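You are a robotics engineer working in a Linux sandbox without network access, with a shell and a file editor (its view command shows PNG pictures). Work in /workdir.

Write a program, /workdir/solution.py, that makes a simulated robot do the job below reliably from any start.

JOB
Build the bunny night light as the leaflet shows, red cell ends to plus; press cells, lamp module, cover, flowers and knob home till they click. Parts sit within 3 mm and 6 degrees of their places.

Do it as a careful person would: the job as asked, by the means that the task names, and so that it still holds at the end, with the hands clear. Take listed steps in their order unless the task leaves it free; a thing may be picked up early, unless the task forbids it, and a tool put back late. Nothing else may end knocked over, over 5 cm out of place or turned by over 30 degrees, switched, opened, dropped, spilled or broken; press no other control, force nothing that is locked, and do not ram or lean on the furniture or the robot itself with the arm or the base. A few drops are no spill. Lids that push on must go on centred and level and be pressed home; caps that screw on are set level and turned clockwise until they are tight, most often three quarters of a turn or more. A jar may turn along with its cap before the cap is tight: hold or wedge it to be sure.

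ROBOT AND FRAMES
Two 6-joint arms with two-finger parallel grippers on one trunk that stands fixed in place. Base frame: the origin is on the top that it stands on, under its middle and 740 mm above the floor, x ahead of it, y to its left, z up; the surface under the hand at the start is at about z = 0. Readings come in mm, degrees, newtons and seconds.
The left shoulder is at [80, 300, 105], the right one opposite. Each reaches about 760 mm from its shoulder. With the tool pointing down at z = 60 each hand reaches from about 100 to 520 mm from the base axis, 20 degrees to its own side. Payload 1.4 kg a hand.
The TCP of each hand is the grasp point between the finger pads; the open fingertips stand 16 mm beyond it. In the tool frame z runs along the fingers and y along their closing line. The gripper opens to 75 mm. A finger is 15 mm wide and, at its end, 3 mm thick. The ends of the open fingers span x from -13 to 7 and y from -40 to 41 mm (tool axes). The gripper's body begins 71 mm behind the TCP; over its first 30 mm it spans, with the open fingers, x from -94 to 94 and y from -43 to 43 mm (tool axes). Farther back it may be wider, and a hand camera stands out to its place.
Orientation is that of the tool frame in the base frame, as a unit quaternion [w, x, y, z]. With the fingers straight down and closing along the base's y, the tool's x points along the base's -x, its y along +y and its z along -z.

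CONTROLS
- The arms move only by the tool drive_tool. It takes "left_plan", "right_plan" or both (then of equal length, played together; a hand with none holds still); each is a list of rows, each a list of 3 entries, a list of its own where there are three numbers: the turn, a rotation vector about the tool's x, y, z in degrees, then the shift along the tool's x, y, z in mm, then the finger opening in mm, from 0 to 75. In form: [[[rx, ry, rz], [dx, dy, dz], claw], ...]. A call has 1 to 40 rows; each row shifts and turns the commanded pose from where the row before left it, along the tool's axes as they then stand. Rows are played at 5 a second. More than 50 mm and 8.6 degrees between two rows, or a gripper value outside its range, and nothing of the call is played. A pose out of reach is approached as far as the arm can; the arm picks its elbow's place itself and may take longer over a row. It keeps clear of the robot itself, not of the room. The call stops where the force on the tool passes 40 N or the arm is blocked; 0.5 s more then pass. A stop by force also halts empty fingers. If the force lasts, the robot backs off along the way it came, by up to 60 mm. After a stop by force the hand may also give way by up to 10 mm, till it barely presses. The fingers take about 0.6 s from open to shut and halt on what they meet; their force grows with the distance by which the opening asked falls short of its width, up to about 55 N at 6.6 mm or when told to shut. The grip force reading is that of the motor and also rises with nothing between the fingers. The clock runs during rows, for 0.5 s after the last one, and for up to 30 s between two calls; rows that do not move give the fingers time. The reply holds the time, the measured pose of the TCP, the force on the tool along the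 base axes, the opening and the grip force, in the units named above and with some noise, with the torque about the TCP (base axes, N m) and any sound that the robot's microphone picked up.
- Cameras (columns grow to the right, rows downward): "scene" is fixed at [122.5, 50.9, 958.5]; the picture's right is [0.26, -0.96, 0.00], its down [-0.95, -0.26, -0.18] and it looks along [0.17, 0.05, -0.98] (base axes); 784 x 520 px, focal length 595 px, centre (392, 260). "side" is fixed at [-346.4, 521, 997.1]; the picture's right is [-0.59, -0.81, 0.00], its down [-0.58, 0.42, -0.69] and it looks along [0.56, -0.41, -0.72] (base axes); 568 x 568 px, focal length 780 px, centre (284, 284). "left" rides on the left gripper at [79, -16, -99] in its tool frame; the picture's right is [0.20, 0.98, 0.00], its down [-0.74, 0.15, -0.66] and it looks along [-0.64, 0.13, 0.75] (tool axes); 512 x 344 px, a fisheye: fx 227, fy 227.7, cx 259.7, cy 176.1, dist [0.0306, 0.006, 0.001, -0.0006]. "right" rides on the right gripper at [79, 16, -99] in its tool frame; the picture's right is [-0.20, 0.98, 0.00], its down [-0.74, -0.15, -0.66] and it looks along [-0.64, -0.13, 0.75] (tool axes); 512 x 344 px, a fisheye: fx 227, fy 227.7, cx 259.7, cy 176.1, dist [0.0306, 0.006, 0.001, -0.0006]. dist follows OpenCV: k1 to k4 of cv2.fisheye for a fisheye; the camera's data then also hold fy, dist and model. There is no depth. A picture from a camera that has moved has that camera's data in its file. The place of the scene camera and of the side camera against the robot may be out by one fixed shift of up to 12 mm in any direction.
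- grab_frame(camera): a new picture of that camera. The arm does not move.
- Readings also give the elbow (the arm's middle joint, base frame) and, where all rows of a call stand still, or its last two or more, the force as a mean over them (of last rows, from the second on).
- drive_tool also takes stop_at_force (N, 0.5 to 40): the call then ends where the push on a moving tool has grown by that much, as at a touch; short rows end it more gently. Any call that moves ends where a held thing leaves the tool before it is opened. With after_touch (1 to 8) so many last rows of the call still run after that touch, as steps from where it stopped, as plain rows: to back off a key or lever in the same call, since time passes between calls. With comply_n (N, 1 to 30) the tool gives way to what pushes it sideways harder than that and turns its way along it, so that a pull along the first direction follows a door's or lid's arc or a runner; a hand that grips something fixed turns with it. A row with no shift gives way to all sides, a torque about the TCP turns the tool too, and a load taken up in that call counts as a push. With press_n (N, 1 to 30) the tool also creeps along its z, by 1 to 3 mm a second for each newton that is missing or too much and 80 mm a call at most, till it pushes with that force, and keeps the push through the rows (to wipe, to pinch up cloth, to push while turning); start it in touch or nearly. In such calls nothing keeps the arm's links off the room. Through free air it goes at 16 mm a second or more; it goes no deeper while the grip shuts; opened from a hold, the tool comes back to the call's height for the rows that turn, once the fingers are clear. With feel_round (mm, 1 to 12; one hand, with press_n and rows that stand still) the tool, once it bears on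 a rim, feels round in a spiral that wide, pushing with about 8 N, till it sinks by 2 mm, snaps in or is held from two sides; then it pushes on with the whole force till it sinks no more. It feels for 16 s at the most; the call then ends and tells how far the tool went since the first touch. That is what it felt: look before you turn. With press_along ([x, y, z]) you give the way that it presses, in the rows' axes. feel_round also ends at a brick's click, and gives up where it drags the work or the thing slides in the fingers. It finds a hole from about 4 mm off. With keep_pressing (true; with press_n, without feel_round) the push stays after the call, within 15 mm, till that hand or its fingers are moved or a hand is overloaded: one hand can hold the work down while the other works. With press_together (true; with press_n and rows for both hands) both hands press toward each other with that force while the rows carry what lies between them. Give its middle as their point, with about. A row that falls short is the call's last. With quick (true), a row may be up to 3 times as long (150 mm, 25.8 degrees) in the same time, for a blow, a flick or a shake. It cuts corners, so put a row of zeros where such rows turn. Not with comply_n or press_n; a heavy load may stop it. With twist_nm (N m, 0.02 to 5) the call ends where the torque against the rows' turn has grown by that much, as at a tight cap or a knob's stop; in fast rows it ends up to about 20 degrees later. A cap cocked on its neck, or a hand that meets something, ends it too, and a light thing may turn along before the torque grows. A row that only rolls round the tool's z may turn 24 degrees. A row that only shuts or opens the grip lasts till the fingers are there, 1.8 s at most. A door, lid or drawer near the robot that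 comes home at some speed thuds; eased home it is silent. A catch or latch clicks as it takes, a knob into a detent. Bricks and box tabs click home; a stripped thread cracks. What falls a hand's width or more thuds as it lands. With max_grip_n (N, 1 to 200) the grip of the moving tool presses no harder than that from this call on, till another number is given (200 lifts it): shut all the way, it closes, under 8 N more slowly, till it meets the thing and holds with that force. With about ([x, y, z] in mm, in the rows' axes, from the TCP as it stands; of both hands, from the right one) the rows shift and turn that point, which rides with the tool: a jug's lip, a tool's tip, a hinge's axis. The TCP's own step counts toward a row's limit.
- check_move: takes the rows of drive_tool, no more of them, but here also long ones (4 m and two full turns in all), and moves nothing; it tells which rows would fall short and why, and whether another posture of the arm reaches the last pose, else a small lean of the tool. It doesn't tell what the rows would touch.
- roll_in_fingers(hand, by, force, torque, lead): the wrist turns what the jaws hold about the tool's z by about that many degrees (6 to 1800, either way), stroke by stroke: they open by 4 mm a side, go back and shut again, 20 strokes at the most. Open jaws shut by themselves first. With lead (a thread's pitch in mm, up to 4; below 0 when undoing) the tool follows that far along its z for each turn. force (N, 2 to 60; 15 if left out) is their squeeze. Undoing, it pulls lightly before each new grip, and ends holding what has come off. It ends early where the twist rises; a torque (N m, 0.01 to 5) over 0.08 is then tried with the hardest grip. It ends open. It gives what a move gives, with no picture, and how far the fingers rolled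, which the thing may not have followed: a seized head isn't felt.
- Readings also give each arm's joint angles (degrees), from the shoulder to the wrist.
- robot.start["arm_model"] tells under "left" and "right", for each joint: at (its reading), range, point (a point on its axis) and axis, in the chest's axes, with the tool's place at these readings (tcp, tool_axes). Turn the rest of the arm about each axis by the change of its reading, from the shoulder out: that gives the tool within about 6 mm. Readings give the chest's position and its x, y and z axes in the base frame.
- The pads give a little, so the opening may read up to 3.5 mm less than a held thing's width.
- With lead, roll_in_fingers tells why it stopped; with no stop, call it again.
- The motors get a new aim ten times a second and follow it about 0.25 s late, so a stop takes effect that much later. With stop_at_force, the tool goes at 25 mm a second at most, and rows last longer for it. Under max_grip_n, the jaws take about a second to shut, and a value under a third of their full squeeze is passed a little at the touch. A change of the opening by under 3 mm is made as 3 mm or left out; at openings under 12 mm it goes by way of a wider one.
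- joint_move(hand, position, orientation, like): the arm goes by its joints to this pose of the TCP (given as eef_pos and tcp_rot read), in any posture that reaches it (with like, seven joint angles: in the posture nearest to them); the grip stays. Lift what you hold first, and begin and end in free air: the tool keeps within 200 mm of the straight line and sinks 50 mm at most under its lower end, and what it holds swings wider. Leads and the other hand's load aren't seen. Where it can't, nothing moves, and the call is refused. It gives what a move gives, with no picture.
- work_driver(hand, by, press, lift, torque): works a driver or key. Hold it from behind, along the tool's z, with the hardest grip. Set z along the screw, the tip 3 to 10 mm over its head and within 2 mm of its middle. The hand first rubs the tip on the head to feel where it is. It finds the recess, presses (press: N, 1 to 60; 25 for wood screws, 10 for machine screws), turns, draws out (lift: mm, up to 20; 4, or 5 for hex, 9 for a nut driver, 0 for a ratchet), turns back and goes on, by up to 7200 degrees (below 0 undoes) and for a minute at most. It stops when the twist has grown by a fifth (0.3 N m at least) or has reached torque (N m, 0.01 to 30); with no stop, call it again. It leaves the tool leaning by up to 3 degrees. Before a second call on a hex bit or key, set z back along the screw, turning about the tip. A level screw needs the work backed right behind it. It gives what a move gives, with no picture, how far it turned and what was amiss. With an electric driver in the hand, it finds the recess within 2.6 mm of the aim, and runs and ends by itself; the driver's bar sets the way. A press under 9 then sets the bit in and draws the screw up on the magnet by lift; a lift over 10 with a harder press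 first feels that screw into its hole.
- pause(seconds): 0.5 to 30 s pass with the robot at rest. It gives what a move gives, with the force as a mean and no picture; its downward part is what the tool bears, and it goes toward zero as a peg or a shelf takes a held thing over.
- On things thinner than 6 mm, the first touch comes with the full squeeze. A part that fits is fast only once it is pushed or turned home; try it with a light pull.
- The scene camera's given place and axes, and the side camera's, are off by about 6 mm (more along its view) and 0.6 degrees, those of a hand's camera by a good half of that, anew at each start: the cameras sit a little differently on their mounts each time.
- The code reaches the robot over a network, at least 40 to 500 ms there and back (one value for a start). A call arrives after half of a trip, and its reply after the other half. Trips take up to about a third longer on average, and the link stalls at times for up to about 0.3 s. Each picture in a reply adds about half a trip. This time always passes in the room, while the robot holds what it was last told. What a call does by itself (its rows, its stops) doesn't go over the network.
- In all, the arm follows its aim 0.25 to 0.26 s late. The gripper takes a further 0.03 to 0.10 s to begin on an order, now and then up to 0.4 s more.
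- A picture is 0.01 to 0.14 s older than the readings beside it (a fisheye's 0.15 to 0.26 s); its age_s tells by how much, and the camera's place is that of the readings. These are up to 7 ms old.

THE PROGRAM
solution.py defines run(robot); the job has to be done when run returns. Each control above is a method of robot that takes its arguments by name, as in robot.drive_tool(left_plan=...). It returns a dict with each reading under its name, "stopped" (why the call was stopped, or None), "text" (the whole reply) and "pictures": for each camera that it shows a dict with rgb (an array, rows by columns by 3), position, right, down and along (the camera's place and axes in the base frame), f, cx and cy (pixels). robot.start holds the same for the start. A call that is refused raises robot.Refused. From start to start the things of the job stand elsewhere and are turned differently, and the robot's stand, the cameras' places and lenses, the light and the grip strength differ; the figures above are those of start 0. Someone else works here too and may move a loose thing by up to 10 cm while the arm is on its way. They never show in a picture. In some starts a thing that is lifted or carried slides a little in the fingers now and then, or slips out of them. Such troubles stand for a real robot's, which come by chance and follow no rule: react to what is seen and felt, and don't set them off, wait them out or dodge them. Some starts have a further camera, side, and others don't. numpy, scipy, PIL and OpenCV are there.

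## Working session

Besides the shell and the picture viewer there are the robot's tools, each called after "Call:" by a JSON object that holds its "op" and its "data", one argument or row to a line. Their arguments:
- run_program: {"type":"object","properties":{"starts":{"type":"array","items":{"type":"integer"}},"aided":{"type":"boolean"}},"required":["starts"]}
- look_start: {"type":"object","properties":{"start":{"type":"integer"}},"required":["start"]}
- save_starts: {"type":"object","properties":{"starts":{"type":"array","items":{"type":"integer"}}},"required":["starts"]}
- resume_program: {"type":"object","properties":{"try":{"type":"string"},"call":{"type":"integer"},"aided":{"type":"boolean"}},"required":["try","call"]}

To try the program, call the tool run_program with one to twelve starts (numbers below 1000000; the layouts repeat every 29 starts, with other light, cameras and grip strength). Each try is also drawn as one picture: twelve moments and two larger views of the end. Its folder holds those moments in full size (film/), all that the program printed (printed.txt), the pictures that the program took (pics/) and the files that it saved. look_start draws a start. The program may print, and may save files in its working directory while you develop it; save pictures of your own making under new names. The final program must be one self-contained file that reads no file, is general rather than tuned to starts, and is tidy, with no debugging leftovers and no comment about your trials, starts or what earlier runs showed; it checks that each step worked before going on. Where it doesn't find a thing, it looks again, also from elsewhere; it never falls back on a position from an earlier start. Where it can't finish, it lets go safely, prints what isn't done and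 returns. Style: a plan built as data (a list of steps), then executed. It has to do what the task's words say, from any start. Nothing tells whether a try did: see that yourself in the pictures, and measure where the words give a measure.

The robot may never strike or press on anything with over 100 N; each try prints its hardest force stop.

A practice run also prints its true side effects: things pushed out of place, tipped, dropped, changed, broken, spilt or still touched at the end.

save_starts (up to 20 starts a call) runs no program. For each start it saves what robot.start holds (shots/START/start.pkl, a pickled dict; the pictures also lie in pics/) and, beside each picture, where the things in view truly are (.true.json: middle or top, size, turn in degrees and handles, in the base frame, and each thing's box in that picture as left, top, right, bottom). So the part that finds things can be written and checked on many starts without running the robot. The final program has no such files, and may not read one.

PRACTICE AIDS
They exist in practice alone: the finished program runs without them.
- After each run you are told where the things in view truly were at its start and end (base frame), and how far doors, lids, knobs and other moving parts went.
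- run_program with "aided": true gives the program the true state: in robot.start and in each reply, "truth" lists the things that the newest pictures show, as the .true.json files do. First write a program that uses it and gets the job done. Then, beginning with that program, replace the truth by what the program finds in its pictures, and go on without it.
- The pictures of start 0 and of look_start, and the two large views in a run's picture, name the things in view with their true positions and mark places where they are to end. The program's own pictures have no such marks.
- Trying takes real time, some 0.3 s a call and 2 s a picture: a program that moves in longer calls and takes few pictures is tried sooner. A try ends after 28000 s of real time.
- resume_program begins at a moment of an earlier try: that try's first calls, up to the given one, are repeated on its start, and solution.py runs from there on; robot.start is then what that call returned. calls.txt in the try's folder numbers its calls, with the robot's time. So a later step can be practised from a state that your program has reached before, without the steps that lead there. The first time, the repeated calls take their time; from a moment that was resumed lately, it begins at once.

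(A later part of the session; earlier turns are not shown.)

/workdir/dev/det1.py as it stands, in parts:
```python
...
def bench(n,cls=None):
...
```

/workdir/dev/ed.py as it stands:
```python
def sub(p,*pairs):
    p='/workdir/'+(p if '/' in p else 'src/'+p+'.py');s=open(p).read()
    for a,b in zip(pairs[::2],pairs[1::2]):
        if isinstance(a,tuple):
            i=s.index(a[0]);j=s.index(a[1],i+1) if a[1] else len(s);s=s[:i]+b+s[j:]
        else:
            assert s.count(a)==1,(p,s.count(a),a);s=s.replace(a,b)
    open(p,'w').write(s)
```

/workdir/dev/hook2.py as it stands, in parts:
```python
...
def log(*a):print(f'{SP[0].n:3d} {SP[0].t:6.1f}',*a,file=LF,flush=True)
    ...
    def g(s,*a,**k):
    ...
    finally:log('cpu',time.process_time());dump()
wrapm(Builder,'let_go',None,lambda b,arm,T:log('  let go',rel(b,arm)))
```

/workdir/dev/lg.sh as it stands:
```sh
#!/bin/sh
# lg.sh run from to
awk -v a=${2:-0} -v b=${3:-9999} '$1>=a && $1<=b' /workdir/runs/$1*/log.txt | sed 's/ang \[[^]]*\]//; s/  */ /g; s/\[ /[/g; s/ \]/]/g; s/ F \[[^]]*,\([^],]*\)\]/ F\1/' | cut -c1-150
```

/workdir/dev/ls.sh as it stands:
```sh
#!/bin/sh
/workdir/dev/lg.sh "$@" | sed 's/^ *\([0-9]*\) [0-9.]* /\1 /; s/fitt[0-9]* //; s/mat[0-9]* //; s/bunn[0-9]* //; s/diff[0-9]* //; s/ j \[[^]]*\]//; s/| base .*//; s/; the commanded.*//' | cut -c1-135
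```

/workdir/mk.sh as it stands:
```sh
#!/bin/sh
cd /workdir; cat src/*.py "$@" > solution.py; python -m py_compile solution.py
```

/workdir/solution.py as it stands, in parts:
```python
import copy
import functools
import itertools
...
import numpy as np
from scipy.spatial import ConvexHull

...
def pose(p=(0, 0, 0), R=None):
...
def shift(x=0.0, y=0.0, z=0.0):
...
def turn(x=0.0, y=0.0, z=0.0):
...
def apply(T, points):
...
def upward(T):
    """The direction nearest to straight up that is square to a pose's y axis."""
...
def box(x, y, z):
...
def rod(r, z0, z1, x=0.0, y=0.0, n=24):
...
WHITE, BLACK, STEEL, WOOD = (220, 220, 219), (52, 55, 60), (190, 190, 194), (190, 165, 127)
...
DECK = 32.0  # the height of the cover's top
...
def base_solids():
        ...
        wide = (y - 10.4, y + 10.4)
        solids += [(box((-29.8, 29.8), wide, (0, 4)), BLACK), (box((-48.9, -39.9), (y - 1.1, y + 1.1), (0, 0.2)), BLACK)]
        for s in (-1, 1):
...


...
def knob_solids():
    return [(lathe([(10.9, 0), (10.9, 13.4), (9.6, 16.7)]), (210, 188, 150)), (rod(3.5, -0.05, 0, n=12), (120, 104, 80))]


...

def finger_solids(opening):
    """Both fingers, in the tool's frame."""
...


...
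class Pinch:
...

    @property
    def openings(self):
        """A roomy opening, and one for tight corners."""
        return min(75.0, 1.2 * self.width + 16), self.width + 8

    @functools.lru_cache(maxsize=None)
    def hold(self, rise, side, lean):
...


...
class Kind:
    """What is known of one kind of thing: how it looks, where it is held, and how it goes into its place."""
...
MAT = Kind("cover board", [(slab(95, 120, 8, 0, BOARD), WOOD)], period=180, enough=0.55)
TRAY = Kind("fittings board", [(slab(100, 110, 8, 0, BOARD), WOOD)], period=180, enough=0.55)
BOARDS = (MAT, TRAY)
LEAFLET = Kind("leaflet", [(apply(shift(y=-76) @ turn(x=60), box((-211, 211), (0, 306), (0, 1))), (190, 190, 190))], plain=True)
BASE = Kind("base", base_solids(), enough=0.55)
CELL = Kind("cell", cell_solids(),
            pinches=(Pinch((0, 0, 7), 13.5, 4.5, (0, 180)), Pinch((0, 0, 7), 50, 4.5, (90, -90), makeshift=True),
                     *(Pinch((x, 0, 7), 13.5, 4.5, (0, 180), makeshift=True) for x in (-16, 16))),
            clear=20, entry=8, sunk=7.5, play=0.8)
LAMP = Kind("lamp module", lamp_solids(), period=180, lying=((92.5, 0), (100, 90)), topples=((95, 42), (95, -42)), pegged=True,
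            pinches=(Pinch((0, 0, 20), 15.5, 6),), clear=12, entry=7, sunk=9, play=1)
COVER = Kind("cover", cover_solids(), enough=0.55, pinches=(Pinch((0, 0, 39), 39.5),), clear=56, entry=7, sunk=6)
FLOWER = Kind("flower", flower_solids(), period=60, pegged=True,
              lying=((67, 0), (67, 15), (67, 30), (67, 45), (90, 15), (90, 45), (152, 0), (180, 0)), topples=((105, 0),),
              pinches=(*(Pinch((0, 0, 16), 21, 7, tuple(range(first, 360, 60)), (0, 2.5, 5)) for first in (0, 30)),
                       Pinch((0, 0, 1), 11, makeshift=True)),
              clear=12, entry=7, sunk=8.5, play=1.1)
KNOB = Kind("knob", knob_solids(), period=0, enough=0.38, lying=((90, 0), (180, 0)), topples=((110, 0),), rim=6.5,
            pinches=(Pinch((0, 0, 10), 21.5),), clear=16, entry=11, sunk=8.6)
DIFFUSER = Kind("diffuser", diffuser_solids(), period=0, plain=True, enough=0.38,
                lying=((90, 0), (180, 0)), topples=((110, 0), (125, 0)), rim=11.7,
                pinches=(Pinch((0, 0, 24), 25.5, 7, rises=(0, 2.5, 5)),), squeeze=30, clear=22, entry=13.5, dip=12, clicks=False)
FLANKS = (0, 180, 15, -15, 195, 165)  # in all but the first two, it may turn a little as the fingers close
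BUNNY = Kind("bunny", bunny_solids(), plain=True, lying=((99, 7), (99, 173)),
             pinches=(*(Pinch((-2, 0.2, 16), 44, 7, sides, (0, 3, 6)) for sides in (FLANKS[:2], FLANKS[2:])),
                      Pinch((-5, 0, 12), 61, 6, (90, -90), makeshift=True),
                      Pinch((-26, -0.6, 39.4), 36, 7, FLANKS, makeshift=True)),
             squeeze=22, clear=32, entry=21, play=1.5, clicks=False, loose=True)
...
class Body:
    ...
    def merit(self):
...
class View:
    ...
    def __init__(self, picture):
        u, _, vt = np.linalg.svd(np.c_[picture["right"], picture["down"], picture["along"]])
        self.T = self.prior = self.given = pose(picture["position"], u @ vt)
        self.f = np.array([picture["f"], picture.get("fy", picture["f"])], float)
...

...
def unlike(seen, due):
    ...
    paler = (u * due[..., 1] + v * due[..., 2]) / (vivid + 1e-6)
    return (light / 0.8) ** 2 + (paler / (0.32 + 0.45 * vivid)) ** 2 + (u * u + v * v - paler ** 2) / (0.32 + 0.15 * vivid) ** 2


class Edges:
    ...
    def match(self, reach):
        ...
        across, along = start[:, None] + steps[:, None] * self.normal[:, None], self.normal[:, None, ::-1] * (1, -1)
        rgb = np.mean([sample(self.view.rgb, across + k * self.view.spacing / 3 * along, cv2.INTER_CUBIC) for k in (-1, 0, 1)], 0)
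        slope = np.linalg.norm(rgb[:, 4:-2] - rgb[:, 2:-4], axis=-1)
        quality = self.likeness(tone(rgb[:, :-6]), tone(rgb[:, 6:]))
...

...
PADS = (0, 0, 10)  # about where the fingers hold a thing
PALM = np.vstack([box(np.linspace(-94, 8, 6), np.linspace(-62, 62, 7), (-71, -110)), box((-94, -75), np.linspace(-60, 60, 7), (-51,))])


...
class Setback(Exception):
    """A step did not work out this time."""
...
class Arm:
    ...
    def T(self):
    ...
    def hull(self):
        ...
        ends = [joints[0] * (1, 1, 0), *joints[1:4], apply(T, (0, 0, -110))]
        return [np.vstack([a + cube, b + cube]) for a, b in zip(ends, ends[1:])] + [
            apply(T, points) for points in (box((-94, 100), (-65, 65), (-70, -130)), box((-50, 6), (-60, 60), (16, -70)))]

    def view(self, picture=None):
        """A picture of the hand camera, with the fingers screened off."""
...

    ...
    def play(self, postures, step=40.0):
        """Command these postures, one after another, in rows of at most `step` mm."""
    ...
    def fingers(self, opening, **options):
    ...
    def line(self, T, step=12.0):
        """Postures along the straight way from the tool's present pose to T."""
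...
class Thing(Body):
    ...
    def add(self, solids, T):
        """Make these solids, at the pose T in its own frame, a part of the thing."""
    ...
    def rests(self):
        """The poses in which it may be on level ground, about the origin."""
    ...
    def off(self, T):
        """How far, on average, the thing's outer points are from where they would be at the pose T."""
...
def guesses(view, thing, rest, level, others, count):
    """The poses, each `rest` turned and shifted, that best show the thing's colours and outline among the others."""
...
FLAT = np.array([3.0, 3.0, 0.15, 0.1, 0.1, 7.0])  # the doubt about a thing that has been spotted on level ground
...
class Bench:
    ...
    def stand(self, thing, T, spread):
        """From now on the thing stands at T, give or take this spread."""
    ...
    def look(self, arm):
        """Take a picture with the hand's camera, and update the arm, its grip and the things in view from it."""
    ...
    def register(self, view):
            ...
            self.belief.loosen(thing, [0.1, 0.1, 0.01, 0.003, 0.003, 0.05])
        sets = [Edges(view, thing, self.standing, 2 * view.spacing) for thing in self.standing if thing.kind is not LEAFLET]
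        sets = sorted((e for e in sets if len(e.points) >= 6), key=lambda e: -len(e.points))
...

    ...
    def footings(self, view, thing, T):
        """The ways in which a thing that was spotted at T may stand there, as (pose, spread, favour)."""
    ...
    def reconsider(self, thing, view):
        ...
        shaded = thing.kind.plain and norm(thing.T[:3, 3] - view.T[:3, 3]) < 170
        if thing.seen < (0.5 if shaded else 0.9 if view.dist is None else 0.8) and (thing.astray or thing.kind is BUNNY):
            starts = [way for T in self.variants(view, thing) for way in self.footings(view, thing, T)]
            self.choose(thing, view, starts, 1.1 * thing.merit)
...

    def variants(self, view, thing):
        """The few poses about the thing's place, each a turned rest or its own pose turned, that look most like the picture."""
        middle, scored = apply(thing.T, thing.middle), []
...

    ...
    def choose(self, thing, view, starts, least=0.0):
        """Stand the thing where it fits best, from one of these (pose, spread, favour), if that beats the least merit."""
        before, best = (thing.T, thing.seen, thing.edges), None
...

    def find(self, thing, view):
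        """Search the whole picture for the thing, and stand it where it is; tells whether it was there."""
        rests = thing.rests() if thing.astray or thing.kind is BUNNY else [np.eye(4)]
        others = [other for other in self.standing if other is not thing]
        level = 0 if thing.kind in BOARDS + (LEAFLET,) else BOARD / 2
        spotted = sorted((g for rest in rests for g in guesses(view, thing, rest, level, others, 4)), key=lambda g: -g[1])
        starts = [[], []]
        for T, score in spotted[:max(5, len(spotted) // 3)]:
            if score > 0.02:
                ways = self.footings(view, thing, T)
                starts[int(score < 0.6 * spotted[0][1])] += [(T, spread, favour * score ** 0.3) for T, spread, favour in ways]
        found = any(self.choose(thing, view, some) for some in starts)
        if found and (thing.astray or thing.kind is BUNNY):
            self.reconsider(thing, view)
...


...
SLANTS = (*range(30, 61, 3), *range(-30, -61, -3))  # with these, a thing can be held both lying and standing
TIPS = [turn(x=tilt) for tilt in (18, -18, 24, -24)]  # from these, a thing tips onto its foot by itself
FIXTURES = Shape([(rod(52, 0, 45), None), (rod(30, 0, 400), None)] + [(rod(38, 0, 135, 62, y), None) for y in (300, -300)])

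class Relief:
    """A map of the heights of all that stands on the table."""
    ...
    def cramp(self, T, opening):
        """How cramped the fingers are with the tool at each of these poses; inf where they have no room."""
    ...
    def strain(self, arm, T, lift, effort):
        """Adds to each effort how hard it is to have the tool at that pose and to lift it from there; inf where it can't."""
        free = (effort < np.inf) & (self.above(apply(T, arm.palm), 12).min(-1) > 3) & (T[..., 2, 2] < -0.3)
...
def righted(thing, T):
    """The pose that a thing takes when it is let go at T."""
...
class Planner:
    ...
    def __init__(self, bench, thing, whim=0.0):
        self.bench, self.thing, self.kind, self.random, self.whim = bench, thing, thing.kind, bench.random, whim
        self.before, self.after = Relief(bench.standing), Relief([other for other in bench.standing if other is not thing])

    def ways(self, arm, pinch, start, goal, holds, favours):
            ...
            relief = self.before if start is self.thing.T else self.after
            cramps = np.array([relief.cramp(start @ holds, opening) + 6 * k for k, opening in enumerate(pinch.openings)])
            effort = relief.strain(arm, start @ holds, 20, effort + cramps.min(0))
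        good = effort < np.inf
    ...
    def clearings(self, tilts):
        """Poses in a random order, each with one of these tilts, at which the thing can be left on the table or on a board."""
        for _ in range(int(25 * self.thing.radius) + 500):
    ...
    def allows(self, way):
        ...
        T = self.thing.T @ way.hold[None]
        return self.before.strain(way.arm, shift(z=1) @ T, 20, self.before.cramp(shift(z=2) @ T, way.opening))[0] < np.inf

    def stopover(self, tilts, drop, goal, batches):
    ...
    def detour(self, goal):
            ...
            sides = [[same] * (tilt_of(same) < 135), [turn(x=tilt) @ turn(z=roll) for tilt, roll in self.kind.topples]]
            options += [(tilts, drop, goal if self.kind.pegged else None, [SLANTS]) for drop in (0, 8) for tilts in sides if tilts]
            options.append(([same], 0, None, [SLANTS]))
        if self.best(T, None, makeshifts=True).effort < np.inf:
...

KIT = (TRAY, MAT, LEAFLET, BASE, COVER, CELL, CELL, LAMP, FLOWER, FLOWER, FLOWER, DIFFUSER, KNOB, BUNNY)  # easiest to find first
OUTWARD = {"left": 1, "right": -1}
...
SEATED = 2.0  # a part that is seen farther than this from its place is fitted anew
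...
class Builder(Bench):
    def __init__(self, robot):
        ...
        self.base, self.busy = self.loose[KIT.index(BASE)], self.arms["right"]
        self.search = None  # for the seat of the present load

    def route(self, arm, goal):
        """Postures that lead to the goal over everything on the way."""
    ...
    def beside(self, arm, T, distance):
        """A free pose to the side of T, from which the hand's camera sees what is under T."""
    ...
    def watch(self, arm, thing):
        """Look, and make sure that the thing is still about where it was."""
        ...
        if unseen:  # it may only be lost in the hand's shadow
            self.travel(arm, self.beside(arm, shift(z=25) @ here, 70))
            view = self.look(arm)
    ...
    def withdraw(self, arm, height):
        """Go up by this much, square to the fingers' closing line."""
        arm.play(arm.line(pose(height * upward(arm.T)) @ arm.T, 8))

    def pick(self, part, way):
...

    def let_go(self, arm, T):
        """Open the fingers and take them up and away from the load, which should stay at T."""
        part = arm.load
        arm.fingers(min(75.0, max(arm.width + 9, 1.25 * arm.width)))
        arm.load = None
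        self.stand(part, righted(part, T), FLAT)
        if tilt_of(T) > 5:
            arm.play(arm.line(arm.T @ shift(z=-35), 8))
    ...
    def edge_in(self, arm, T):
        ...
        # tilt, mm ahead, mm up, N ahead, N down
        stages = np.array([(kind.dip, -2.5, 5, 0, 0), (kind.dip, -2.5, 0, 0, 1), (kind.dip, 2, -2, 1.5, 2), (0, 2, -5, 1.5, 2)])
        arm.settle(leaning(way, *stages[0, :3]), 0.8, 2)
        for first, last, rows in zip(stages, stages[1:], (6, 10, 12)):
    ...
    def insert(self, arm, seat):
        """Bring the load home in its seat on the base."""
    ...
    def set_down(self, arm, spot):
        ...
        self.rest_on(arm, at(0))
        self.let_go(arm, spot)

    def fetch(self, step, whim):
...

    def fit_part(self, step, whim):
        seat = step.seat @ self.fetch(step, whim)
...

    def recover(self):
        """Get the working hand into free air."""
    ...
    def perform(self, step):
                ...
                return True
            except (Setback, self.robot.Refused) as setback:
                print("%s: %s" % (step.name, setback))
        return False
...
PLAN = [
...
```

Call:
{"op": "run_program", "data": {
  "starts": [149,156,174,175,176,177],
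  "aided": true
}}

```text
start 149: the program ran to its end; ended at 609 s after 234 calls; force stops 1, the hardest at 40 N; side effects: none; picture: runs/033_start149/film.png
truly, at the start (base frame, mm): night light base middle [333.0, 78.0, 29.0], turned -94.0 degrees; yellow diffuser middle [367.0, -181.0, 27.0], turned -91.0 degrees; hollow bunny shade middle [287.0, 230.0, 47.0], turned -41.0 degrees; battery cell middle [292.0, -77.0, 16.0], turned -93.0 degrees; battery cell middle [336.0, -79.0, 16.0], turned -93.0 degrees; lamp module middle [302.0, -173.0, 25.0], turned -93.0 degrees; green lamp cover middle [482.0, 384.0, 30.0], turned -1.0 degrees; wooden dimmer knob middle [387.0, -117.0, 18.0], turned -93.0 degrees; pink flower peg middle [445.0, -79.0, 16.0], turned -93.0 degrees; pink flower peg middle [442.0, -134.0, 16.0], turned -93.0 degrees; pink flower peg middle [439.0, -189.0, 16.0], turned -93.0 degrees; night light cover board middle [398.0, 306.0, 5.0], turned -89.0 degrees; night light fittings board middle [364.0, -136.0, 6.0], turned -93.0 degrees; night light leaflet middle [648.0, -5.0, 133.0], turned -86.0 degrees
truly, at the end (base frame, mm): night light base middle [333.0, 77.0, 29.0], turned -94.0 degrees; yellow diffuser middle [333.0, 77.0, 64.0], turned 86.0 degrees; hollow bunny shade middle [333.0, 88.0, 98.0], turned -94.0 degrees; battery cell middle [364.0, 75.0, 25.0], turned -94.0 degrees; battery cell middle [302.0, 80.0, 25.0], turned -94.0 degrees; lamp module middle [333.0, 77.0, 39.0], turned 86.0 degrees; green lamp cover middle [333.0, 77.0, 37.0], turned -94.0 degrees; wooden dimmer knob middle [296.0, 32.0, 56.0], turned -131.0 degrees; pink flower peg middle [301.0, 132.0, 53.0], turned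 -153.0 degrees; pink flower peg middle [292.0, 99.0, 53.0], turned -153.0 degrees; pink flower peg middle [289.0, 66.0, 53.0], turned -94.0 degrees; night light cover board middle [398.0, 306.0, 5.0], turned -89.0 degrees; night light fittings board middle [363.0, -135.0, 6.0], turned -93.0 degrees
[234] The night light is built.

start 156: the program ran to its end; ended at 703 s after 240 calls; force stops 0; side effects: none; picture: runs/033_start156/film.png
truly, at the start (base frame, mm): night light base middle [245.0, 104.0, 29.0], turned -92.0 degrees; yellow diffuser middle [287.0, -162.0, 27.0], turned -92.0 degrees; hollow bunny shade middle [157.0, 248.0, 44.0], turned 174.0 degrees; battery cell middle [213.0, -57.0, 16.0], turned -94.0 degrees; battery cell middle [258.0, -59.0, 16.0], turned -94.0 degrees; lamp module middle [222.0, -152.0, 25.0], turned -94.0 degrees; green lamp cover middle [380.0, 413.0, 30.0], turned -1.0 degrees; wooden dimmer knob middle [308.0, -98.0, 18.0], turned -94.0 degrees; pink flower peg middle [366.0, -61.0, 16.0], turned -94.0 degrees; pink flower peg middle [363.0, -116.0, 16.0], turned -94.0 degrees; pink flower peg middle [359.0, -171.0, 16.0], turned -94.0 degrees; night light cover board middle [313.0, 319.0, 5.0], turned -98.0 degrees; night light fittings board middle [285.0, -116.0, 6.0], turned -94.0 degrees; night light leaflet middle [567.0, 113.0, 133.0], turned -94.0 degrees
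truly, at the end (base frame, mm): night light base middle [245.0, 104.0, 29.0], turned -92.0 degrees; yellow diffuser middle [245.0, 103.0, 64.0], turned 118.0 degrees; hollow bunny shade middle [246.0, 114.0, 98.0], turned -91.0 degrees; battery cell middle [276.0, 103.0, 25.0], turned -92.0 degrees; battery cell middle [214.0, 105.0, 25.0], turned -92.0 degrees; lamp module middle [245.0, 104.0, 39.0], turned 88.0 degrees; green lamp cover middle [245.0, 104.0, 37.0], turned -92.0 degrees; wooden dimmer knob middle [210.0, 57.0, 56.0], turned -66.0 degrees; pink flower peg middle [203.0, 124.0, 53.0], turned 88.0 degrees; pink flower peg middle [202.0, 91.0, 53.0], turned 149.0 degrees; pink flower peg middle [211.0, 157.0, 53.0], turned -32.0 degrees; night light cover board middle [313.0, 319.0, 5.0], turned -98.0 degrees; night light fittings board middle [284.0, -117.0, 6.0], turned -94.0 degrees
[240] The night light is built.

start 174: the program ran to its end; ended at 611 s after 230 calls; force stops 0; side effects: none; picture: runs/033_start174/film.png
truly, at the start (base frame, mm): night light base middle [306.0, 31.0, 29.0], turned -91.0 degrees; yellow diffuser middle [384.0, -213.0, 27.0], turned -85.0 degrees; hollow bunny shade middle [217.0, 200.0, 47.0], turned -71.0 degrees; battery cell middle [298.0, -117.0, 16.0], turned -87.0 degrees; battery cell middle [343.0, -115.0, 16.0], turned -87.0 degrees; lamp module middle [319.0, -211.0, 25.0], turned -87.0 degrees; green lamp cover middle [381.0, 245.0, 32.0], turned -89.0 degrees; wooden dimmer knob middle [397.0, -147.0, 18.0], turned -87.0 degrees; pink flower peg middle [450.0, -103.0, 16.0], turned -87.0 degrees; pink flower peg middle [454.0, -158.0, 16.0], turned -87.0 degrees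; pink flower peg middle [457.0, -213.0, 16.0], turned -87.0 degrees; night light cover board middle [331.0, 245.0, 5.0], turned -89.0 degrees; night light fittings board middle [376.0, -168.0, 6.0], turned -87.0 degrees; night light leaflet middle [609.0, 37.0, 133.0], turned -82.0 degrees
truly, at the end (base frame, mm): night light base middle [306.0, 30.0, 29.0], turned -91.0 degrees; yellow diffuser middle [305.0, 30.0, 64.0], turned -90.0 degrees; hollow bunny shade middle [306.0, 40.0, 98.0], turned -90.0 degrees; battery cell middle [337.0, 30.0, 25.0], turned -91.0 degrees; battery cell middle [275.0, 30.0, 25.0], turned -90.0 degrees; lamp module middle [306.0, 30.0, 39.0], turned 89.0 degrees; green lamp cover middle [306.0, 30.0, 37.0], turned -91.0 degrees; wooden dimmer knob middle [271.0, -18.0, 56.0], turned -117.0 degrees; pink flower peg middle [263.0, 17.0, 53.0], turned 88.0 degrees; pink flower peg middle [263.0, 49.0, 53.0], turned 149.0 degrees; pink flower peg middle [270.0, 82.0, 53.0], turned -30.0 degrees; night light cover board middle [331.0, 245.0, 5.0], turned -89.0 degrees; night light fittings board middle [376.0, -168.0, 6.0], turned -86.0 degrees
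[230] The night light is built.

start 175: the program ran to its end; ended at 568 s after 216 calls; force stops 0; side effects: none; picture: runs/033_start175/film.png
truly, at the start (base frame, mm): night light base middle [300.0, 64.0, 29.0], turned -92.0 degrees; yellow diffuser middle [355.0, -188.0, 27.0], turned -86.0 degrees; hollow bunny shade middle [245.0, 249.0, 47.0], turned 56.0 degrees; battery cell middle [272.0, -90.0, 16.0], turned -88.0 degrees; battery cell middle [317.0, -89.0, 16.0], turned -88.0 degrees; lamp module middle [290.0, -185.0, 25.0], turned -88.0 degrees; green lamp cover middle [395.0, 299.0, 32.0], turned -91.0 degrees; wooden dimmer knob middle [370.0, -122.0, 18.0], turned -88.0 degrees; pink flower peg middle [425.0, -80.0, 16.0], turned -88.0 degrees; pink flower peg middle [426.0, -135.0, 16.0], turned -88.0 degrees; pink flower peg middle [428.0, -190.0, 16.0], turned -88.0 degrees; night light cover board middle [345.0, 300.0, 5.0], turned -91.0 degrees; night light fittings board middle [349.0, -143.0, 6.0], turned -88.0 degrees; night light leaflet middle [621.0, 69.0, 133.0], turned -87.0 degrees
truly, at the end (base frame, mm): night light base middle [300.0, 63.0, 29.0], turned -92.0 degrees; yellow diffuser middle [300.0, 62.0, 64.0], turned 58.0 degrees; hollow bunny shade middle [301.0, 72.0, 98.0], turned -93.0 degrees; battery cell middle [269.0, 64.0, 25.0], turned -92.0 degrees; battery cell middle [331.0, 62.0, 25.0], turned -92.0 degrees; lamp module middle [300.0, 63.0, 39.0], turned 88.0 degrees; green lamp cover middle [300.0, 63.0, 37.0], turned -92.0 degrees; wooden dimmer knob middle [264.0, 16.0, 56.0], turned -121.0 degrees; pink flower peg middle [257.0, 51.0, 53.0], turned -93.0 degrees; pink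 flower peg middle [258.0, 84.0, 53.0], turned -154.0 degrees; pink flower peg middle [266.0, 116.0, 53.0], turned -33.0 degrees; night light cover board middle [345.0, 300.0, 5.0], turned -91.0 degrees; night light fittings board middle [349.0, -143.0, 6.0], turned -88.0 degrees
[216] The night light is built.

start 176: the program ran to its end; ended at 595 s after 247 calls; force stops 0; side effects: none; picture: runs/033_start176/film.png
truly, at the start (base frame, mm): night light base middle [309.0, 2.0, 29.0], turned -96.0 degrees; yellow diffuser middle [370.0, -274.0, 27.0], turned -87.0 degrees; hollow bunny shade middle [267.0, 140.0, 47.0], turned -154.0 degrees; battery cell middle [288.0, -176.0, 16.0], turned -88.0 degrees; battery cell middle [333.0, -175.0, 16.0], turned -88.0 degrees; lamp module middle [305.0, -271.0, 25.0], turned -88.0 degrees; green lamp cover middle [417.0, 204.0, 32.0], turned -90.0 degrees; wooden dimmer knob middle [386.0, -209.0, 18.0], turned -88.0 degrees; pink flower peg middle [440.0, -167.0, 16.0], turned -88.0 degrees; pink flower peg middle [442.0, -222.0, 16.0], turned -88.0 degrees; pink flower peg middle [443.0, -277.0, 16.0], turned -88.0 degrees; night light fittings board middle [364.0, -229.0, 6.0], turned -88.0 degrees; night light cover board middle [367.0, 204.0, 5.0], turned -90.0 degrees; night light leaflet middle [633.0, 84.0, 133.0], turned -81.0 degrees
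truly, at the end (base frame, mm): night light base middle [309.0, 3.0, 29.0], turned -96.0 degrees; yellow diffuser middle [310.0, 3.0, 64.0], turned -127.0 degrees; hollow bunny shade middle [311.0, 12.0, 98.0], turned -97.0 degrees; battery cell middle [278.0, 6.0, 25.0], turned -96.0 degrees; battery cell middle [340.0, -1.0, 25.0], turned -96.0 degrees; lamp module middle [309.0, 3.0, 39.0], turned -95.0 degrees; green lamp cover middle [309.0, 3.0, 37.0], turned -96.0 degrees; wooden dimmer knob middle [270.0, -42.0, 56.0], turned -124.0 degrees; pink flower peg middle [268.0, 26.0, 53.0], turned -39.0 degrees; pink flower peg middle [265.0, -6.0, 53.0], turned -37.0 degrees; pink flower peg middle [279.0, 58.0, 53.0], turned -159.0 degrees; night light fittings board middle [364.0, -229.0, 6.0], turned -89.0 degrees; night light cover board middle [367.0, 204.0, 5.0], turned -90.0 degrees
[211] bunny: the bunny does not sit in its place
[247] The night light is built.

start 177: the program ran to its end; ended at 542 s after 222 calls; force stops 0; side effects: none; picture: runs/033_start177/film.png
truly, at the start (base frame, mm): night light base middle [284.0, -41.0, 29.0], turned -95.0 degrees; yellow diffuser middle [306.0, -297.0, 27.0], turned -96.0 degrees; hollow bunny shade middle [277.0, 241.0, 47.0], turned 63.0 degrees; battery cell middle [241.0, -186.0, 16.0], turned -98.0 degrees; battery cell middle [286.0, -193.0, 16.0], turned -98.0 degrees; lamp module middle [242.0, -282.0, 25.0], turned -98.0 degrees; green lamp cover middle [400.0, 151.0, 32.0], turned -100.0 degrees; wooden dimmer knob middle [332.0, -235.0, 18.0], turned -98.0 degrees; pink flower peg middle [393.0, -203.0, 16.0], turned -98.0 degrees; pink flower peg middle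 [386.0, -258.0, 16.0], turned -98.0 degrees; pink flower peg middle [378.0, -312.0, 16.0], turned -98.0 degrees; night light fittings board middle [308.0, -251.0, 6.0], turned -98.0 degrees; night light cover board middle [350.0, 160.0, 5.0], turned -100.0 degrees; night light leaflet middle [601.0, -130.0, 133.0], turned -100.0 degrees
truly, at the end (base frame, mm): night light base middle [284.0, -41.0, 29.0], turned -96.0 degrees; yellow diffuser middle [284.0, -41.0, 64.0], turned -139.0 degrees; hollow bunny shade middle [285.0, -30.0, 98.0], turned -97.0 degrees; battery cell middle [253.0, -38.0, 25.0], turned -96.0 degrees; battery cell middle [315.0, -44.0, 25.0], turned -95.0 degrees; lamp module middle [284.0, -41.0, 39.0], turned -95.0 degrees; green lamp cover middle [284.0, -41.0, 37.0], turned -96.0 degrees; wooden dimmer knob middle [245.0, -85.0, 56.0], turned -138.0 degrees; pink flower peg middle [243.0, -18.0, 53.0], turned -37.0 degrees; pink flower peg middle [240.0, -51.0, 53.0], turned -37.0 degrees; pink flower peg middle [253.0, 14.0, 53.0], turned -156.0 degrees; night light fittings board middle [307.0, -251.0, 6.0], turned -98.0 degrees; night light cover board middle [351.0, 160.0, 5.0], turned -100.0 degrees
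[222] The night light is built.
```

```bash
cd /workdir/dev; python pr.py 033 2>&1 | cut -c1-420; grep -B4 -A2 -i "stopped\|force" ../runs/033_start149/log.txt | sed 's/  */ /g; s/\[ /[/g' | cut -c1-230; ./ls.sh 033_start156 | grep -A6 "PICK.*knob"; awk '$1>=186 && $1<=213' ../runs/033_start176/log.txt | sed 's/  */ /g; s/\[ /[/g; s/fitt[0-9]* //; s/mat[0-9]* //; s/| base.*//; s/ F \[.*//' | cut -c1-140;  python bun1.py 033
```

```text
cell 4.9Y | 5.2Y | 5.7Y | 5.6Y | 4.5Y | 4.9Y | 5.2Y | 4.7Y | 4.9Y | 5.2Y | 5.7Y | 5.3Y
lamp 5.9Y | 5.9Y | 5.5Y | 5.2Y | 5.6Y | 6.1Y
cover 5.6Y | 4.2Y | 2.Y | 3.4Y | 2.3Y | 2.Y
flower 5.9Y | 5.2Y | 6.5Y | 5.4Y | 5.5Y | 6.1Y | 6.2Y | 6.Y | 5.5Y | 4.8Y | 6.4Y | 6.7Y | 6.2Y | 5.9Y | 5.Y | 7.9N 7.7 7.Y | 6.Y | 6.2Y
knob 10.6 4.Y | 6.7Y | 6.4Y | 6.1Y | 7.5Y | 7.7Y
diffuser 1. 0.6 | 2.2 0.5 | 2.3 0.9 | 1.8 0.5 | 2.8 0.3 0.2 | 2.6 0.9 0.8
bunny 15.8 9.3 2. 0. | -37.8 | 17.1 12.3 6.6 0.7 0.5 | 15.5 9.8 2.3 0.9 | 15.1 7.2 0.6 0.4 | 16.6 9.1 1.8 1.7 | 16.4 7.8 0.8 0.2 | 17.1 8.6 0.9 0.8
 52 139.4 INSERT base [332.3 78. 28.9] y-94 t0 TRUE [333 77 29] y-94 t0
 55 152.2 look#13 r j [-2.4 1.7 -0.9] fitt100 mat99 base81 cove65 bunn26 | held 0.62/91 ERR [0. -0.1 0.8] y0 t0/0
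 59 161.1 look#14 r j [0.7 -0.4 -0.4] fitt99 mat99 base75 cove68 bunn21 | held 0.64/94 ERR [0.5 -0.3 0.5] y0 t0/0
 62 170.1 rest -1.1 off [-0.3 -0.3 5.9] ang [-0. 0.2 0.1] F [0.6, 1.9, 2.7] w 14.6
 64 175.5 >> !! 64 175.5 ['heard: snap', 'stopped in row 5 (right hand): the force on the tool passed its limit at 40 N (the readings are from after the stop); the commanded pose is now the measured one']
 64 175.5 press True off [-1.1 0.2 -0.6] ang [0. -0.1 0.1] F [0.1, 1.5, -0.2] w 14.6
 65 178.4 rest -0.9 off [-1.2 0.1 -0.9] ang [-0.1 0.2 -0.1] F [0.0, 1.1, 2.9] w 14.6
154 PICK right effort 0 tool [-0. -0. -1.] knob [307.4 -97.9 17.6] y0 t0 TRUE [307 -98 18] y-94 t0
156 look#34 r knob20 
158 look#35 r base74 knob56 
161 look#36 r knob3 
163 picked w 20.8 grip err [-0.2 -0. 0.4 0.1 -0.2 0.2]
163 INSERT base [244.3 104.6 29.] y-92 t0 TRUE [245 104 29] y-92 t0
165 look#37 r base88 | held 0.43/44 ERR [0.2 -0.3 1.] y0 t0/0
188 451.4 look#43 r j [-0.7 1.2 -0.7] base80 diff97 
188 451.4 DONE diffuser [308.7 3.1 63.5] y-36 t0 TRUE [309 2 64] y-120 t0 
188 451.4 PICK left effort 17 tool [0. 0. -1.] bunny [266.7 141.9 48. ] y-154 t0 TRUE [267 140 47] y-154 t0
191 463.7 look#44 l j [0.1 0.2 -0.3] base78 bunn89 
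193 467.9 look#45 l j [0.9 0. -0.9] base62 bunn83 
195 471.6 picked w 42.8 grip err [0.7 0.1 1.8 -0.3 -0. -0.2]
195 471.6 INSERT base [308.8 3.2 29. ] y-97 t0 TRUE [309 3 29] y-96 t0
197 477.2 look#46 l j [0.3 -0.7 -1. ] base67 | held 0.70/69 ERR [-0.5 0.6 0.9] y-6 t1/1
199 480.4 look#47 l j [-0.2 -0.2 -0.1] base68 | held 0.70/66 ERR [0.2 0.3 1.2] y-5 t0/1
202 489.2 rest -4.4 off [-0.6 2.1 16.6] ang [0.8 0.4 0.1]
203 491.8 rest -5.4 off [-0.7 1.8 9.1] ang [0.7 0.2 0.1]
204 494.4 rest -5.4 off [-0.5 1.6 1.8] ang [0.9 0.3 -0. ]
205 497.1 rest 1.7 off [-1.1 1.1 1.7] ang [0.3 -0.1 -0.2]
207 502.3 let go off [-0.2 -0.1 1.8] ang [-0.3 -0.2 0. ]
210 506.1 look#48 l j [-0.1 0.4 -0.6] base86 bunn88 
211 506.1 look#49 l j [-0.1 0.1 0.1] base86 bunn87 
211 506.1 >> bunny: the bunny does not sit in its place
213 509.4 PICK right effort 13 tool [-0. 0. -1.] bunny [310. 14.1 98. ] y-102 t0 TRUE [310 13 98] y-102 t0
033_start149 51 l true [-10.97  -0.77  98.  ] y0.0 t0 | est [-10.18  -0.69  97.96] y0.4 origin [-0.29 -0.2 ] seen 0.85
033_start156 52 l true [-10.03   0.65  98.  ] y1.0 t0 | est [-10.11   0.13  97.96] y0.4 origin [-0.18  0.6 ] seen 0.86
033_start174 51 l true [-10.    -0.17  98.  ] y1.0 t0 | est [-9.84  0.06 98.02] y0.8 origin [-0.    0.56] seen 0.86
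033_start175 49 l true [-9.03  0.69 98.  ] y-1.0 t0 | est [-8.99  0.65 98.02] y-0.5 origin [0.88 0.91] seen 0.85
033_start176 48 l true [-10.05  -0.05  98.  ] y-6.0 t0 | est [-10.83  -0.01  98.01] y-5.3 origin [-1.   -0.57] seen 0.88
033_start176 56 r true [-9.16  1.05 98.  ] y-1.0 t0 | est [-9.78  0.57 98.02] y-0.1 origin [0.06 0.91] seen 0.86
033_start177 50 l true [-11.04  -0.16  98.  ] y-1.0 t0 | est [-10.83   0.23  97.99] y-1.1 origin [-1.03  0.4 ] seen 0.85
```

```bash
cd /workdir; cat src/d_chain.py; ./mk.sh; python - <<'E'
import ast,re,collections
s=open('/workdir/solution.py').read();t=ast.parse(s)
defs=set();loads=collections.Counter()
for n in ast.walk(t):
    if isinstance(n,(ast.FunctionDef,ast.ClassDef)):defs.add(n.name)
    if isinstance(n,ast.Name):(defs.add(n.id) if isinstance(n.ctx,ast.Store) else loads.update([n.id]))
    if isinstance(n,ast.Attribute):(defs.add(n.attr) if isinstance(n.ctx,ast.Store) else loads.update([n.attr]))
print('unused',sorted(d for d in defs if not loads[d]))
for f in ast.walk(t):
    if isinstance(f,ast.FunctionDef):
        used={n.id for n in ast.walk(f) if isinstance(n,ast.Name) and isinstance(n.ctx,ast.Load)}
        st={n.id for n in ast.walk(f) if isinstance(n,ast.Name) and isinstance(n.ctx,ast.Store)}|{a.arg for a in f.args.args}
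        u=st-used-{'_','self'}
        if u:print(f.name,u)
L=s.split('\n');print(len(L),'lines; >120:',sum(len(l)>120 for l in L),'max',max(map(len,L)))
print([ (i+1,len(l)) for i,l in enumerate(L) if len(l)>120])
E
python -m black --version; python -m pyflakes --version; python -m autopep8 --version; python -m yapf --version
```

```text
# ----------------------------------------------------------------------------
# Kinematics, from the robot's own model of its arms.
# ----------------------------------------------------------------------------

JOINTS = [0, 1, 3, 4, 5, 6]  # the readings of the six joints that move
DOWN = turn(y=180)  # the tool with its fingers straight down


class Chain:
    """Forward and inverse kinematics of one arm; both take whole arrays of postures or poses."""

    def __init__(self, start, side):
        model, chest = start["arm_model"][side], np.array(start["chest position"])
        self.home, self.range = np.array(model["at"])[JOINTS], np.array(model["range"])[JOINTS]
        self.points, self.axes = np.array(model["point"])[JOINTS] + chest, unit(model["axis"])[JOINTS]
        self.skews = np.cross(np.eye(3), self.axes[:, None])
        u, _, vt = np.linalg.svd(np.array(model["tool_axes"]).T)
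        self.tool = pose(np.array(model["tcp"]) + chest, u @ vt)

    def frames(self, q):
        """The tool's pose, a point on each joint's axis, and these axes."""
        angles = np.radians(np.asarray(q, float) - self.home)[..., None, None]
        T, points, axes = np.eye(4), [], []
        for k, (point, axis, skew) in enumerate(zip(self.points, self.axes, self.skews)):
            R = np.eye(3) + np.sin(angles[..., k, :, :]) * skew + (1 - np.cos(angles[..., k, :, :])) * skew @ skew
            step = np.zeros(R.shape[:-2] + (4, 4))
            step[..., :3, :3], step[..., :3, 3], step[..., 3, 3] = R, point - R @ point, 1
            T = T @ step
            points.append(T[..., :3, :3] @ point + T[..., :3, 3])
            axes.append(T[..., :3, :3] @ axis)
        return T @ self.tool, np.stack(points, -2), np.stack(axes, -2)

    def forward(self, q):
        """The tool's pose, and its Jacobian (mm and degrees for each degree)."""
        T, points, axes = self.frames(q)
        J = np.concatenate([np.radians(np.cross(axes, T[..., None, :3, 3] - points)), axes], -1)
        return T, np.swapaxes(J, -1, -2)

    def roughly(self, T):
        """A first guess at the posture for a tool pose."""
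        q = np.zeros(T.shape[:-2] + (6,)) + self.home
        wrist = T[..., :2, 3] - 100 * T[..., :2, 2] - self.points[0, :2]
        bearing = np.degrees(np.arctan2(wrist[..., 1], wrist[..., 0]))
        heading = np.degrees(np.arctan2(-T[..., 0, 1] - T[..., 1, 0], T[..., 1, 1] - T[..., 0, 0]))
        q[..., 0], q[..., 5] = np.sign(self.axes[0, 2]) * bearing, np.sign(self.axes[5, 2]) * wrap(heading - bearing)
        return q

    def inverse(self, T, q):
        """The posture near q for a tool pose; NaN where there is none."""
        weight = np.array([1, 1, 1, 3.5, 3.5, 3.5])
        for _ in range(24):
            now, J = self.forward(q)
            twist = np.cross(now[..., :3, :3], T[..., :3, :3], axis=-2).sum(-1) / 2
            error = np.concatenate([T[..., :3, 3] - now[..., :3, 3], np.degrees(twist)], -1) * weight
            if np.abs(error).max() < 0.003:
                break
            Jt = np.swapaxes(J, -1, -2) * weight
            step = np.linalg.solve(Jt @ np.swapaxes(Jt, -1, -2) + 0.01 * np.eye(6), Jt @ error[..., None])[..., 0]
            q = q + step / np.maximum(np.abs(step).max(-1, keepdims=True) / 20, 1)
        return np.where(np.abs(T - now).max((-2, -1))[..., None] < 0.1, wrap(q), np.nan)

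    def nearest(self, T, q, margin=3.0):
        """The posture near q, within the joints' ranges, that has the tool at T's place and leans least from T."""
        weight = np.array([1, 1, 1, 0.3, 0.3, 0.3])
        low, high = (self.range + (margin, -margin)).T
        q = np.clip(q, low, high)
        for _ in range(25):
            now, J = self.forward(q)
            J, error = J * weight[:, None], gap(now, T) * weight
            for _ in range(3):
                step = np.linalg.solve(J.T @ J + 0.002 * np.eye(6), J.T @ error)
                J = J * ~(((q <= low) & (step < 0)) | ((q >= high) & (step > 0)))
            q = np.clip(q + step / max(np.abs(step).max() / 10, 1), low, high)
            if np.abs(step).max() < 0.002:
                break
        return q

    def margin(self, q):
        """How far the posture is from the nearest end of a joint."""
        return np.nan_to_num(np.minimum(q - self.range[:, 0], self.range[:, 1] - q).min(-1), nan=-180.0)
unused ['_', 'given']
1932 lines; >120: 25 max 135
[(231, 121), (270, 121), (359, 128), (365, 127), (369, 121), (377, 129), (518, 128), (576, 130), (755, 135), (851, 122), (1174, 124), (1249, 121), (1256, 128), (1286, 122), (1314, 122), (1319, 126), (1333, 123), (1361, 125), (1406, 123), (1413, 121), (1446, 127), (1469, 122), (1494, 131), (1508, 129), (1739, 128)]
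python3.13: No module named black
python3.13: No module named pyflakes
python3.13: No module named autopep8
python3.13: No module named yapf
```

```bash
cd /workdir; awk 'length>120{print FILENAME":"FNR": "$0}' src/*.py | sed 's/src\///; s/:  */: /' | cut -c1-75; grep -n "given" dev/lib.py dev/hook*.py | head -3
```

```text
b_models.py:24: solids += [(box((-29.8, 29.8), wide, (0, 4)), BLACK), (box(
b_models.py:63: return [(lathe([(10.9, 0), (10.9, 13.4), (9.6, 16.7)]), (21
b_models.py:152: LEAFLET = Kind("leaflet", [(apply(shift(y=-76) @ turn(x=60
b_models.py:158: LAMP = Kind("lamp module", lamp_solids(), period=180, lyin
b_models.py:162: lying=((67, 0), (67, 15), (67, 30), (67, 45), (90, 15), (9
b_models.py:170: pinches=(Pinch((0, 0, 24), 25.5, 7, rises=(0, 2.5, 5)),), 
c_vision.py:135: return (light / 0.8) ** 2 + (paler / (0.32 + 0.45 * vivid)
c_vision.py:193: rgb = np.mean([sample(self.view.rgb, across + k * self.vie
e_arm.py:8: PALM = np.vstack([box(np.linspace(-94, 8, 6), np.linspace(-62, 
e_arm.py:104: apply(T, points) for points in (box((-94, 100), (-65, 65), (-
f_bench.py:226: sets = [Edges(view, thing, self.standing, 2 * view.spacing)
f_bench.py:301: if thing.seen < (0.5 if shaded else 0.9 if view.dist is Non
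f_bench.py:308: """The few poses about the thing's place, each a turned res
f_bench.py:338: """Stand the thing where it fits best, from one of these (p
f_bench.py:366: spotted = sorted((g for rest in rests for g in guesses(view
f_bench.py:371: starts[int(score < 0.6 * spotted[0][1])] += [(T, spread, fa
g_ways.py:10: FIXTURES = Shape([(rod(52, 0, 45), None), (rod(30, 0, 400), N
g_ways.py:38: """Adds to each effort how hard it is to have the tool at tha
g_ways.py:83: self.before, self.after = Relief(bench.standing), Relief([oth
g_ways.py:90: cramps = np.array([relief.cramp(start @ holds, opening) + 6 *
g_ways.py:123: """Poses in a random order, each with one of these tilts, at
g_ways.py:146: return self.before.strain(way.arm, shift(z=1) @ T, 20, self.
g_ways.py:171: options += [(tilts, drop, goal if self.kind.pegged else None
h_skills.py:7: KIT = (TRAY, MAT, LEAFLET, BASE, COVER, CELL, CELL, LAMP, FL
h_skills.py:238: stages = np.array([(kind.dip, -2.5, 5, 0, 0), (kind.dip, -
```

```bash
cd /workdir/dev && ./q <<'E'
from ed import *
sub('a_geom','import copy\n','''"""Builds the bunny night light.

PLAN, at the end of this file, lists the leaflet's steps. Each part is found by fitting a model of it to the pictures,
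picked up by the arm that suits it, felt into its seat and pressed home. A step counts as done when the part has been
heard to click or, for the two parts that only sit in their places, when the hand's camera shows it there.
"""
import contextlib
import copy
''')
sub('b_models',
 '(0, 4)), BLACK), (box((-48.9','(0, 4)), BLACK),\n                   (box((-48.9',
 '(210, 188, 150)), (rod(3.5','(210, 188, 150)),\n            (rod(3.5',
 'LEAFLET = Kind("leaflet", [(apply(shift(y=-76) @ turn(x=60), box((-211, 211), (0, 306), (0, 1))), (190, 190, 190))], plain=True)',
 'LEAFLET = Kind("leaflet", leaflet_solids(), plain=True)',
 'def finger_solids','''def leaflet_solids():
    return [(apply(shift(y=-76) @ turn(x=60), box((-211, 211), (0, 306), (0, 1))), (190, 190, 190))]


def finger_solids''',
 'period=180, lying=((92.5, 0), (100, 90)), topples=((95, 42), (95, -42)), pegged=True,','period=180, pegged=True,\n            lying=((92.5, 0), (100, 90)), topples=((95, 42), (95, -42)),',
 '(152, 0), (180, 0)), topples','(152, 0), (180, 0)),\n              topples',
 'rises=(0, 2.5, 5)),), squeeze=30','rises=(0, 2.5, 5)),),\n                squeeze=30')
sub('c_vision',
 'self.T = self.prior = self.given = ','self.T = self.prior = ',
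 '''    return (light / 0.8) ** 2 + (paler / (0.32 + 0.45 * vivid)) ** 2 + (u * u + v * v - paler ** 2) / (0.32 + 0.15 * vivid) ** 2
''','''    return ((light / 0.8) ** 2 + (paler / (0.32 + 0.45 * vivid)) ** 2
            + (u * u + v * v - paler ** 2) / (0.32 + 0.15 * vivid) ** 2)
''',
 'cv2.INTER_CUBIC) for k in (-1, 0, 1)], 0)','cv2.INTER_CUBIC)\n                       for k in (-1, 0, 1)], 0)')
sub('e_arm',
 '(-71, -110)), box((-94, -75)','(-71, -110)),\n                  box((-94, -75)',
 ('        return [np.vstack([a + cube','    def view('),'''        hand = box((-94, 100), (-65, 65), (-70, -130)), box((-50, 6), (-60, 60), (16, -70))
        return [np.vstack([a + cube, b + cube]) for a, b in zip(ends, ends[1:])] + [apply(T, points) for points in hand]

''')
sub('f_bench',
 '2 * view.spacing) for thing in self.standing if','2 * view.spacing)\n                for thing in self.standing if',
 '''        if thing.seen < (0.5 if shaded else 0.9 if view.dist is None else 0.8) and (thing.astray or thing.kind is BUNNY):
''','''        if thing.seen < (0.5 if shaded else 0.9 if view.dist is None else 0.8) and thing.may_lie:
''',
 '''    @property
    def top(self):''','''    @property
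    def may_lie(self):
        return self.astray or self.kind is BUNNY

    @property
    def top(self):''',
 'thing.rests() if thing.astray or thing.kind is BUNNY else','thing.rests() if thing.may_lie else',
 'if found and (thing.astray or thing.kind is BUNNY):','if found and thing.may_lie:',
 '"""The few poses about the thing\'s place, each a turned rest or its own pose turned, that look most like the picture."""',
 '"""The few poses about the thing\'s place, each a rest or its own pose turned, that best fit the picture."""',
 '"""Stand the thing where it fits best, from one of these (pose, spread, favour), if that beats the least merit."""',
 '"""Stand the thing where it fits best, from one of these (pose, spread, favour), if that beats `least`."""',
 '''        spotted = sorted((g for rest in rests for g in guesses(view, thing, rest, level, others, 4)), key=lambda g: -g[1])
        starts = [[], []]
''','''        spotted = [guess for rest in rests for guess in guesses(view, thing, rest, level, others, 4)]
        spotted.sort(key=lambda guess: -guess[1])
        likely, unlikely = [], []
''',
 '''                ways = self.footings(view, thing, T)
                starts[int(score < 0.6 * spotted[0][1])] += [(T, spread, favour * score ** 0.3) for T, spread, favour in ways]
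        found = any(self.choose(thing, view, some) for some in starts)
''','''                starts = unlikely if score < 0.6 * spotted[0][1] else likely
                starts += [(T, spread, favour * score ** 0.3) for T, spread, favour in self.footings(view, thing, T)]
        found = self.choose(thing, view, likely) or self.choose(thing, view, unlikely)
''')
sub('g_ways',
 '(rod(30, 0, 400), None)] + [(rod(38, 0, 135, 62, y), None) for y in (300, -300)])','(rod(30, 0, 400), None)]  # the camera\'s post\n                 + [(rod(38, 0, 135, 62, y), None) for y in (300, -300)])  # and the shoulders',
 '"""Adds to each effort how hard it is to have the tool at that pose and to lift it from there; inf where it can\'t."""',
 '"""Adds to each effort how hard it is to have the tool at that pose and to lift it; inf where it can\'t."""',
 '        self.before, self.after = Relief(bench.standing), Relief([other for other in bench.standing if other is not thing])\n',
 '        self.before = Relief(bench.standing)\n        self.after = Relief([other for other in bench.standing if other is not thing])\n',
 '+ 6 * k for k, opening in enumerate(pinch.openings)])','+ 6 * k\n                               for k, opening in enumerate(pinch.openings)])',
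 '"""Poses in a random order, each with one of these tilts, at which the thing can be left on the table or on a board."""',
 '"""Random poses, each with one of these tilts, at which the thing can be left on the table or on a board."""',
 '''        return self.before.strain(way.arm, shift(z=1) @ T, 20, self.before.cramp(shift(z=2) @ T, way.opening))[0] < np.inf
''','''        cramp = self.before.cramp(shift(z=2) @ T, way.opening)
        return self.before.strain(way.arm, shift(z=1) @ T, 20, cramp)[0] < np.inf
''',
 '[SLANTS]) for drop in (0, 8) for tilts in sides if tilts]','[SLANTS])\n                        for drop in (0, 8) for tilts in sides if tilts]')
sub('h_skills',
 'KIT = (TRAY, MAT, LEAFLET, BASE, COVER, CELL, CELL, LAMP, FLOWER, FLOWER, FLOWER, DIFFUSER, KNOB, BUNNY)  # easiest to find first',
 '# All that is on the table, the easiest to find first.\nKIT = (TRAY, MAT, LEAFLET, BASE, COVER, CELL, CELL, LAMP, FLOWER, FLOWER, FLOWER, DIFFUSER, KNOB, BUNNY)',
 '(kind.dip, -2.5, 0, 0, 1), (kind.dip, 2','(kind.dip, -2.5, 0, 0, 1),\n                           (kind.dip, 2',
 'self.beside(arm, shift(z=25) @ here, 70)','self.beside(arm, shift(z=25) @ here, 90)',
 '''        """Go up by this much, square to the fingers' closing line."""
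        arm.play(arm.line(pose(height * upward(arm.T)) @ arm.T, 8))
''','''        """Go up by this much or as far as the arm can, square to the fingers' closing line."""
        with contextlib.suppress(Stopped):
            arm.play(arm.line(pose(height * upward(arm.T)) @ arm.T, 8))
''',
 '''    def let_go(self, arm, T):
        """Open the fingers and take them up and away from the load, which should stay at T."""
        part = arm.load
        arm.fingers(min(75.0, max(arm.width + 9, 1.25 * arm.width)))
        arm.load = None
        self.stand(part, righted(part, T), FLAT)
''','''    def let_go(self, arm, part, T):
        """Open the fingers and take them up and away from the part, which should stay at T."""
        arm.load = None
        self.stand(part, righted(part, T), FLAT)
        arm.fingers(min(75.0, max(arm.width + 9, 1.25 * arm.width)))
''',
 'self.let_go(arm, spot)','self.let_go(arm, arm.load, spot)',
 ('    def fit_part(','    def recover('),'''    def check_seated(self, arm, part, seat):
        """Make sure by looking that a part which has been let go sits in its place."""
        self.look(arm)
        if not part.sighted or part.off(self.base.T @ seat) > SEATED:
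            self.watch(arm, part)
        if part.off(self.base.T @ seat) > SEATED:
            raise Setback("the %s does not sit in its place" % part.name)

    def fit_part(self, step, whim):
        """One attempt at a step; once its part is home, that part belongs to the base."""
        seat = step.seat @ self.fetch(step, whim)
        arm, part, clicks = self.busy, self.busy.load, self.busy.clicks
        try:
            self.insert(arm, seat)
        except Setback:
            if not step.kind.clicks or arm.clicks == clicks:
                raise
        self.let_go(arm, part, self.base.T @ seat)
        if not step.kind.clicks:
            self.check_seated(arm, part, seat)
        self.standing.remove(part)
        self.loose.remove(part)
        self.base.add(part.solids, seat)
        self.base.parts.append((part, seat))
        self.base.deck += DECK * (step.kind is COVER)

''',
 '''            except (Setback, self.robot.Refused) as setback:
                print("%s: %s"''','''            except self.setbacks as setback:
                print("%s: %s"''',
 '''            except (Setback, self.robot.Refused) as setback:
                print("clearing''','''            except self.setbacks as setback:
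                print("clearing''',
 '''        self.search = None  # for the seat of the present load
''','''        self.search = None  # for the seat of the present load
        self.setbacks = (Setback, robot.Refused, np.linalg.LinAlgError, QhullError)
''')
sub('a_geom','from scipy.spatial import ConvexHull','from scipy.spatial import ConvexHull, QhullError')
sub('dev/hook2.py',"lambda b,arm,T:log('  let go'","lambda b,arm,*a:log('  let go'")
E
cd ..; ./mk.sh; awk 'length>120' solution.py; python -c "
import solution as s; print(s.QhullError, len(s.PLAN))"; cp solution.py dev/pure_v1.py
```

```text
<class 'scipy.spatial._qhull.QhullError'> 10
```

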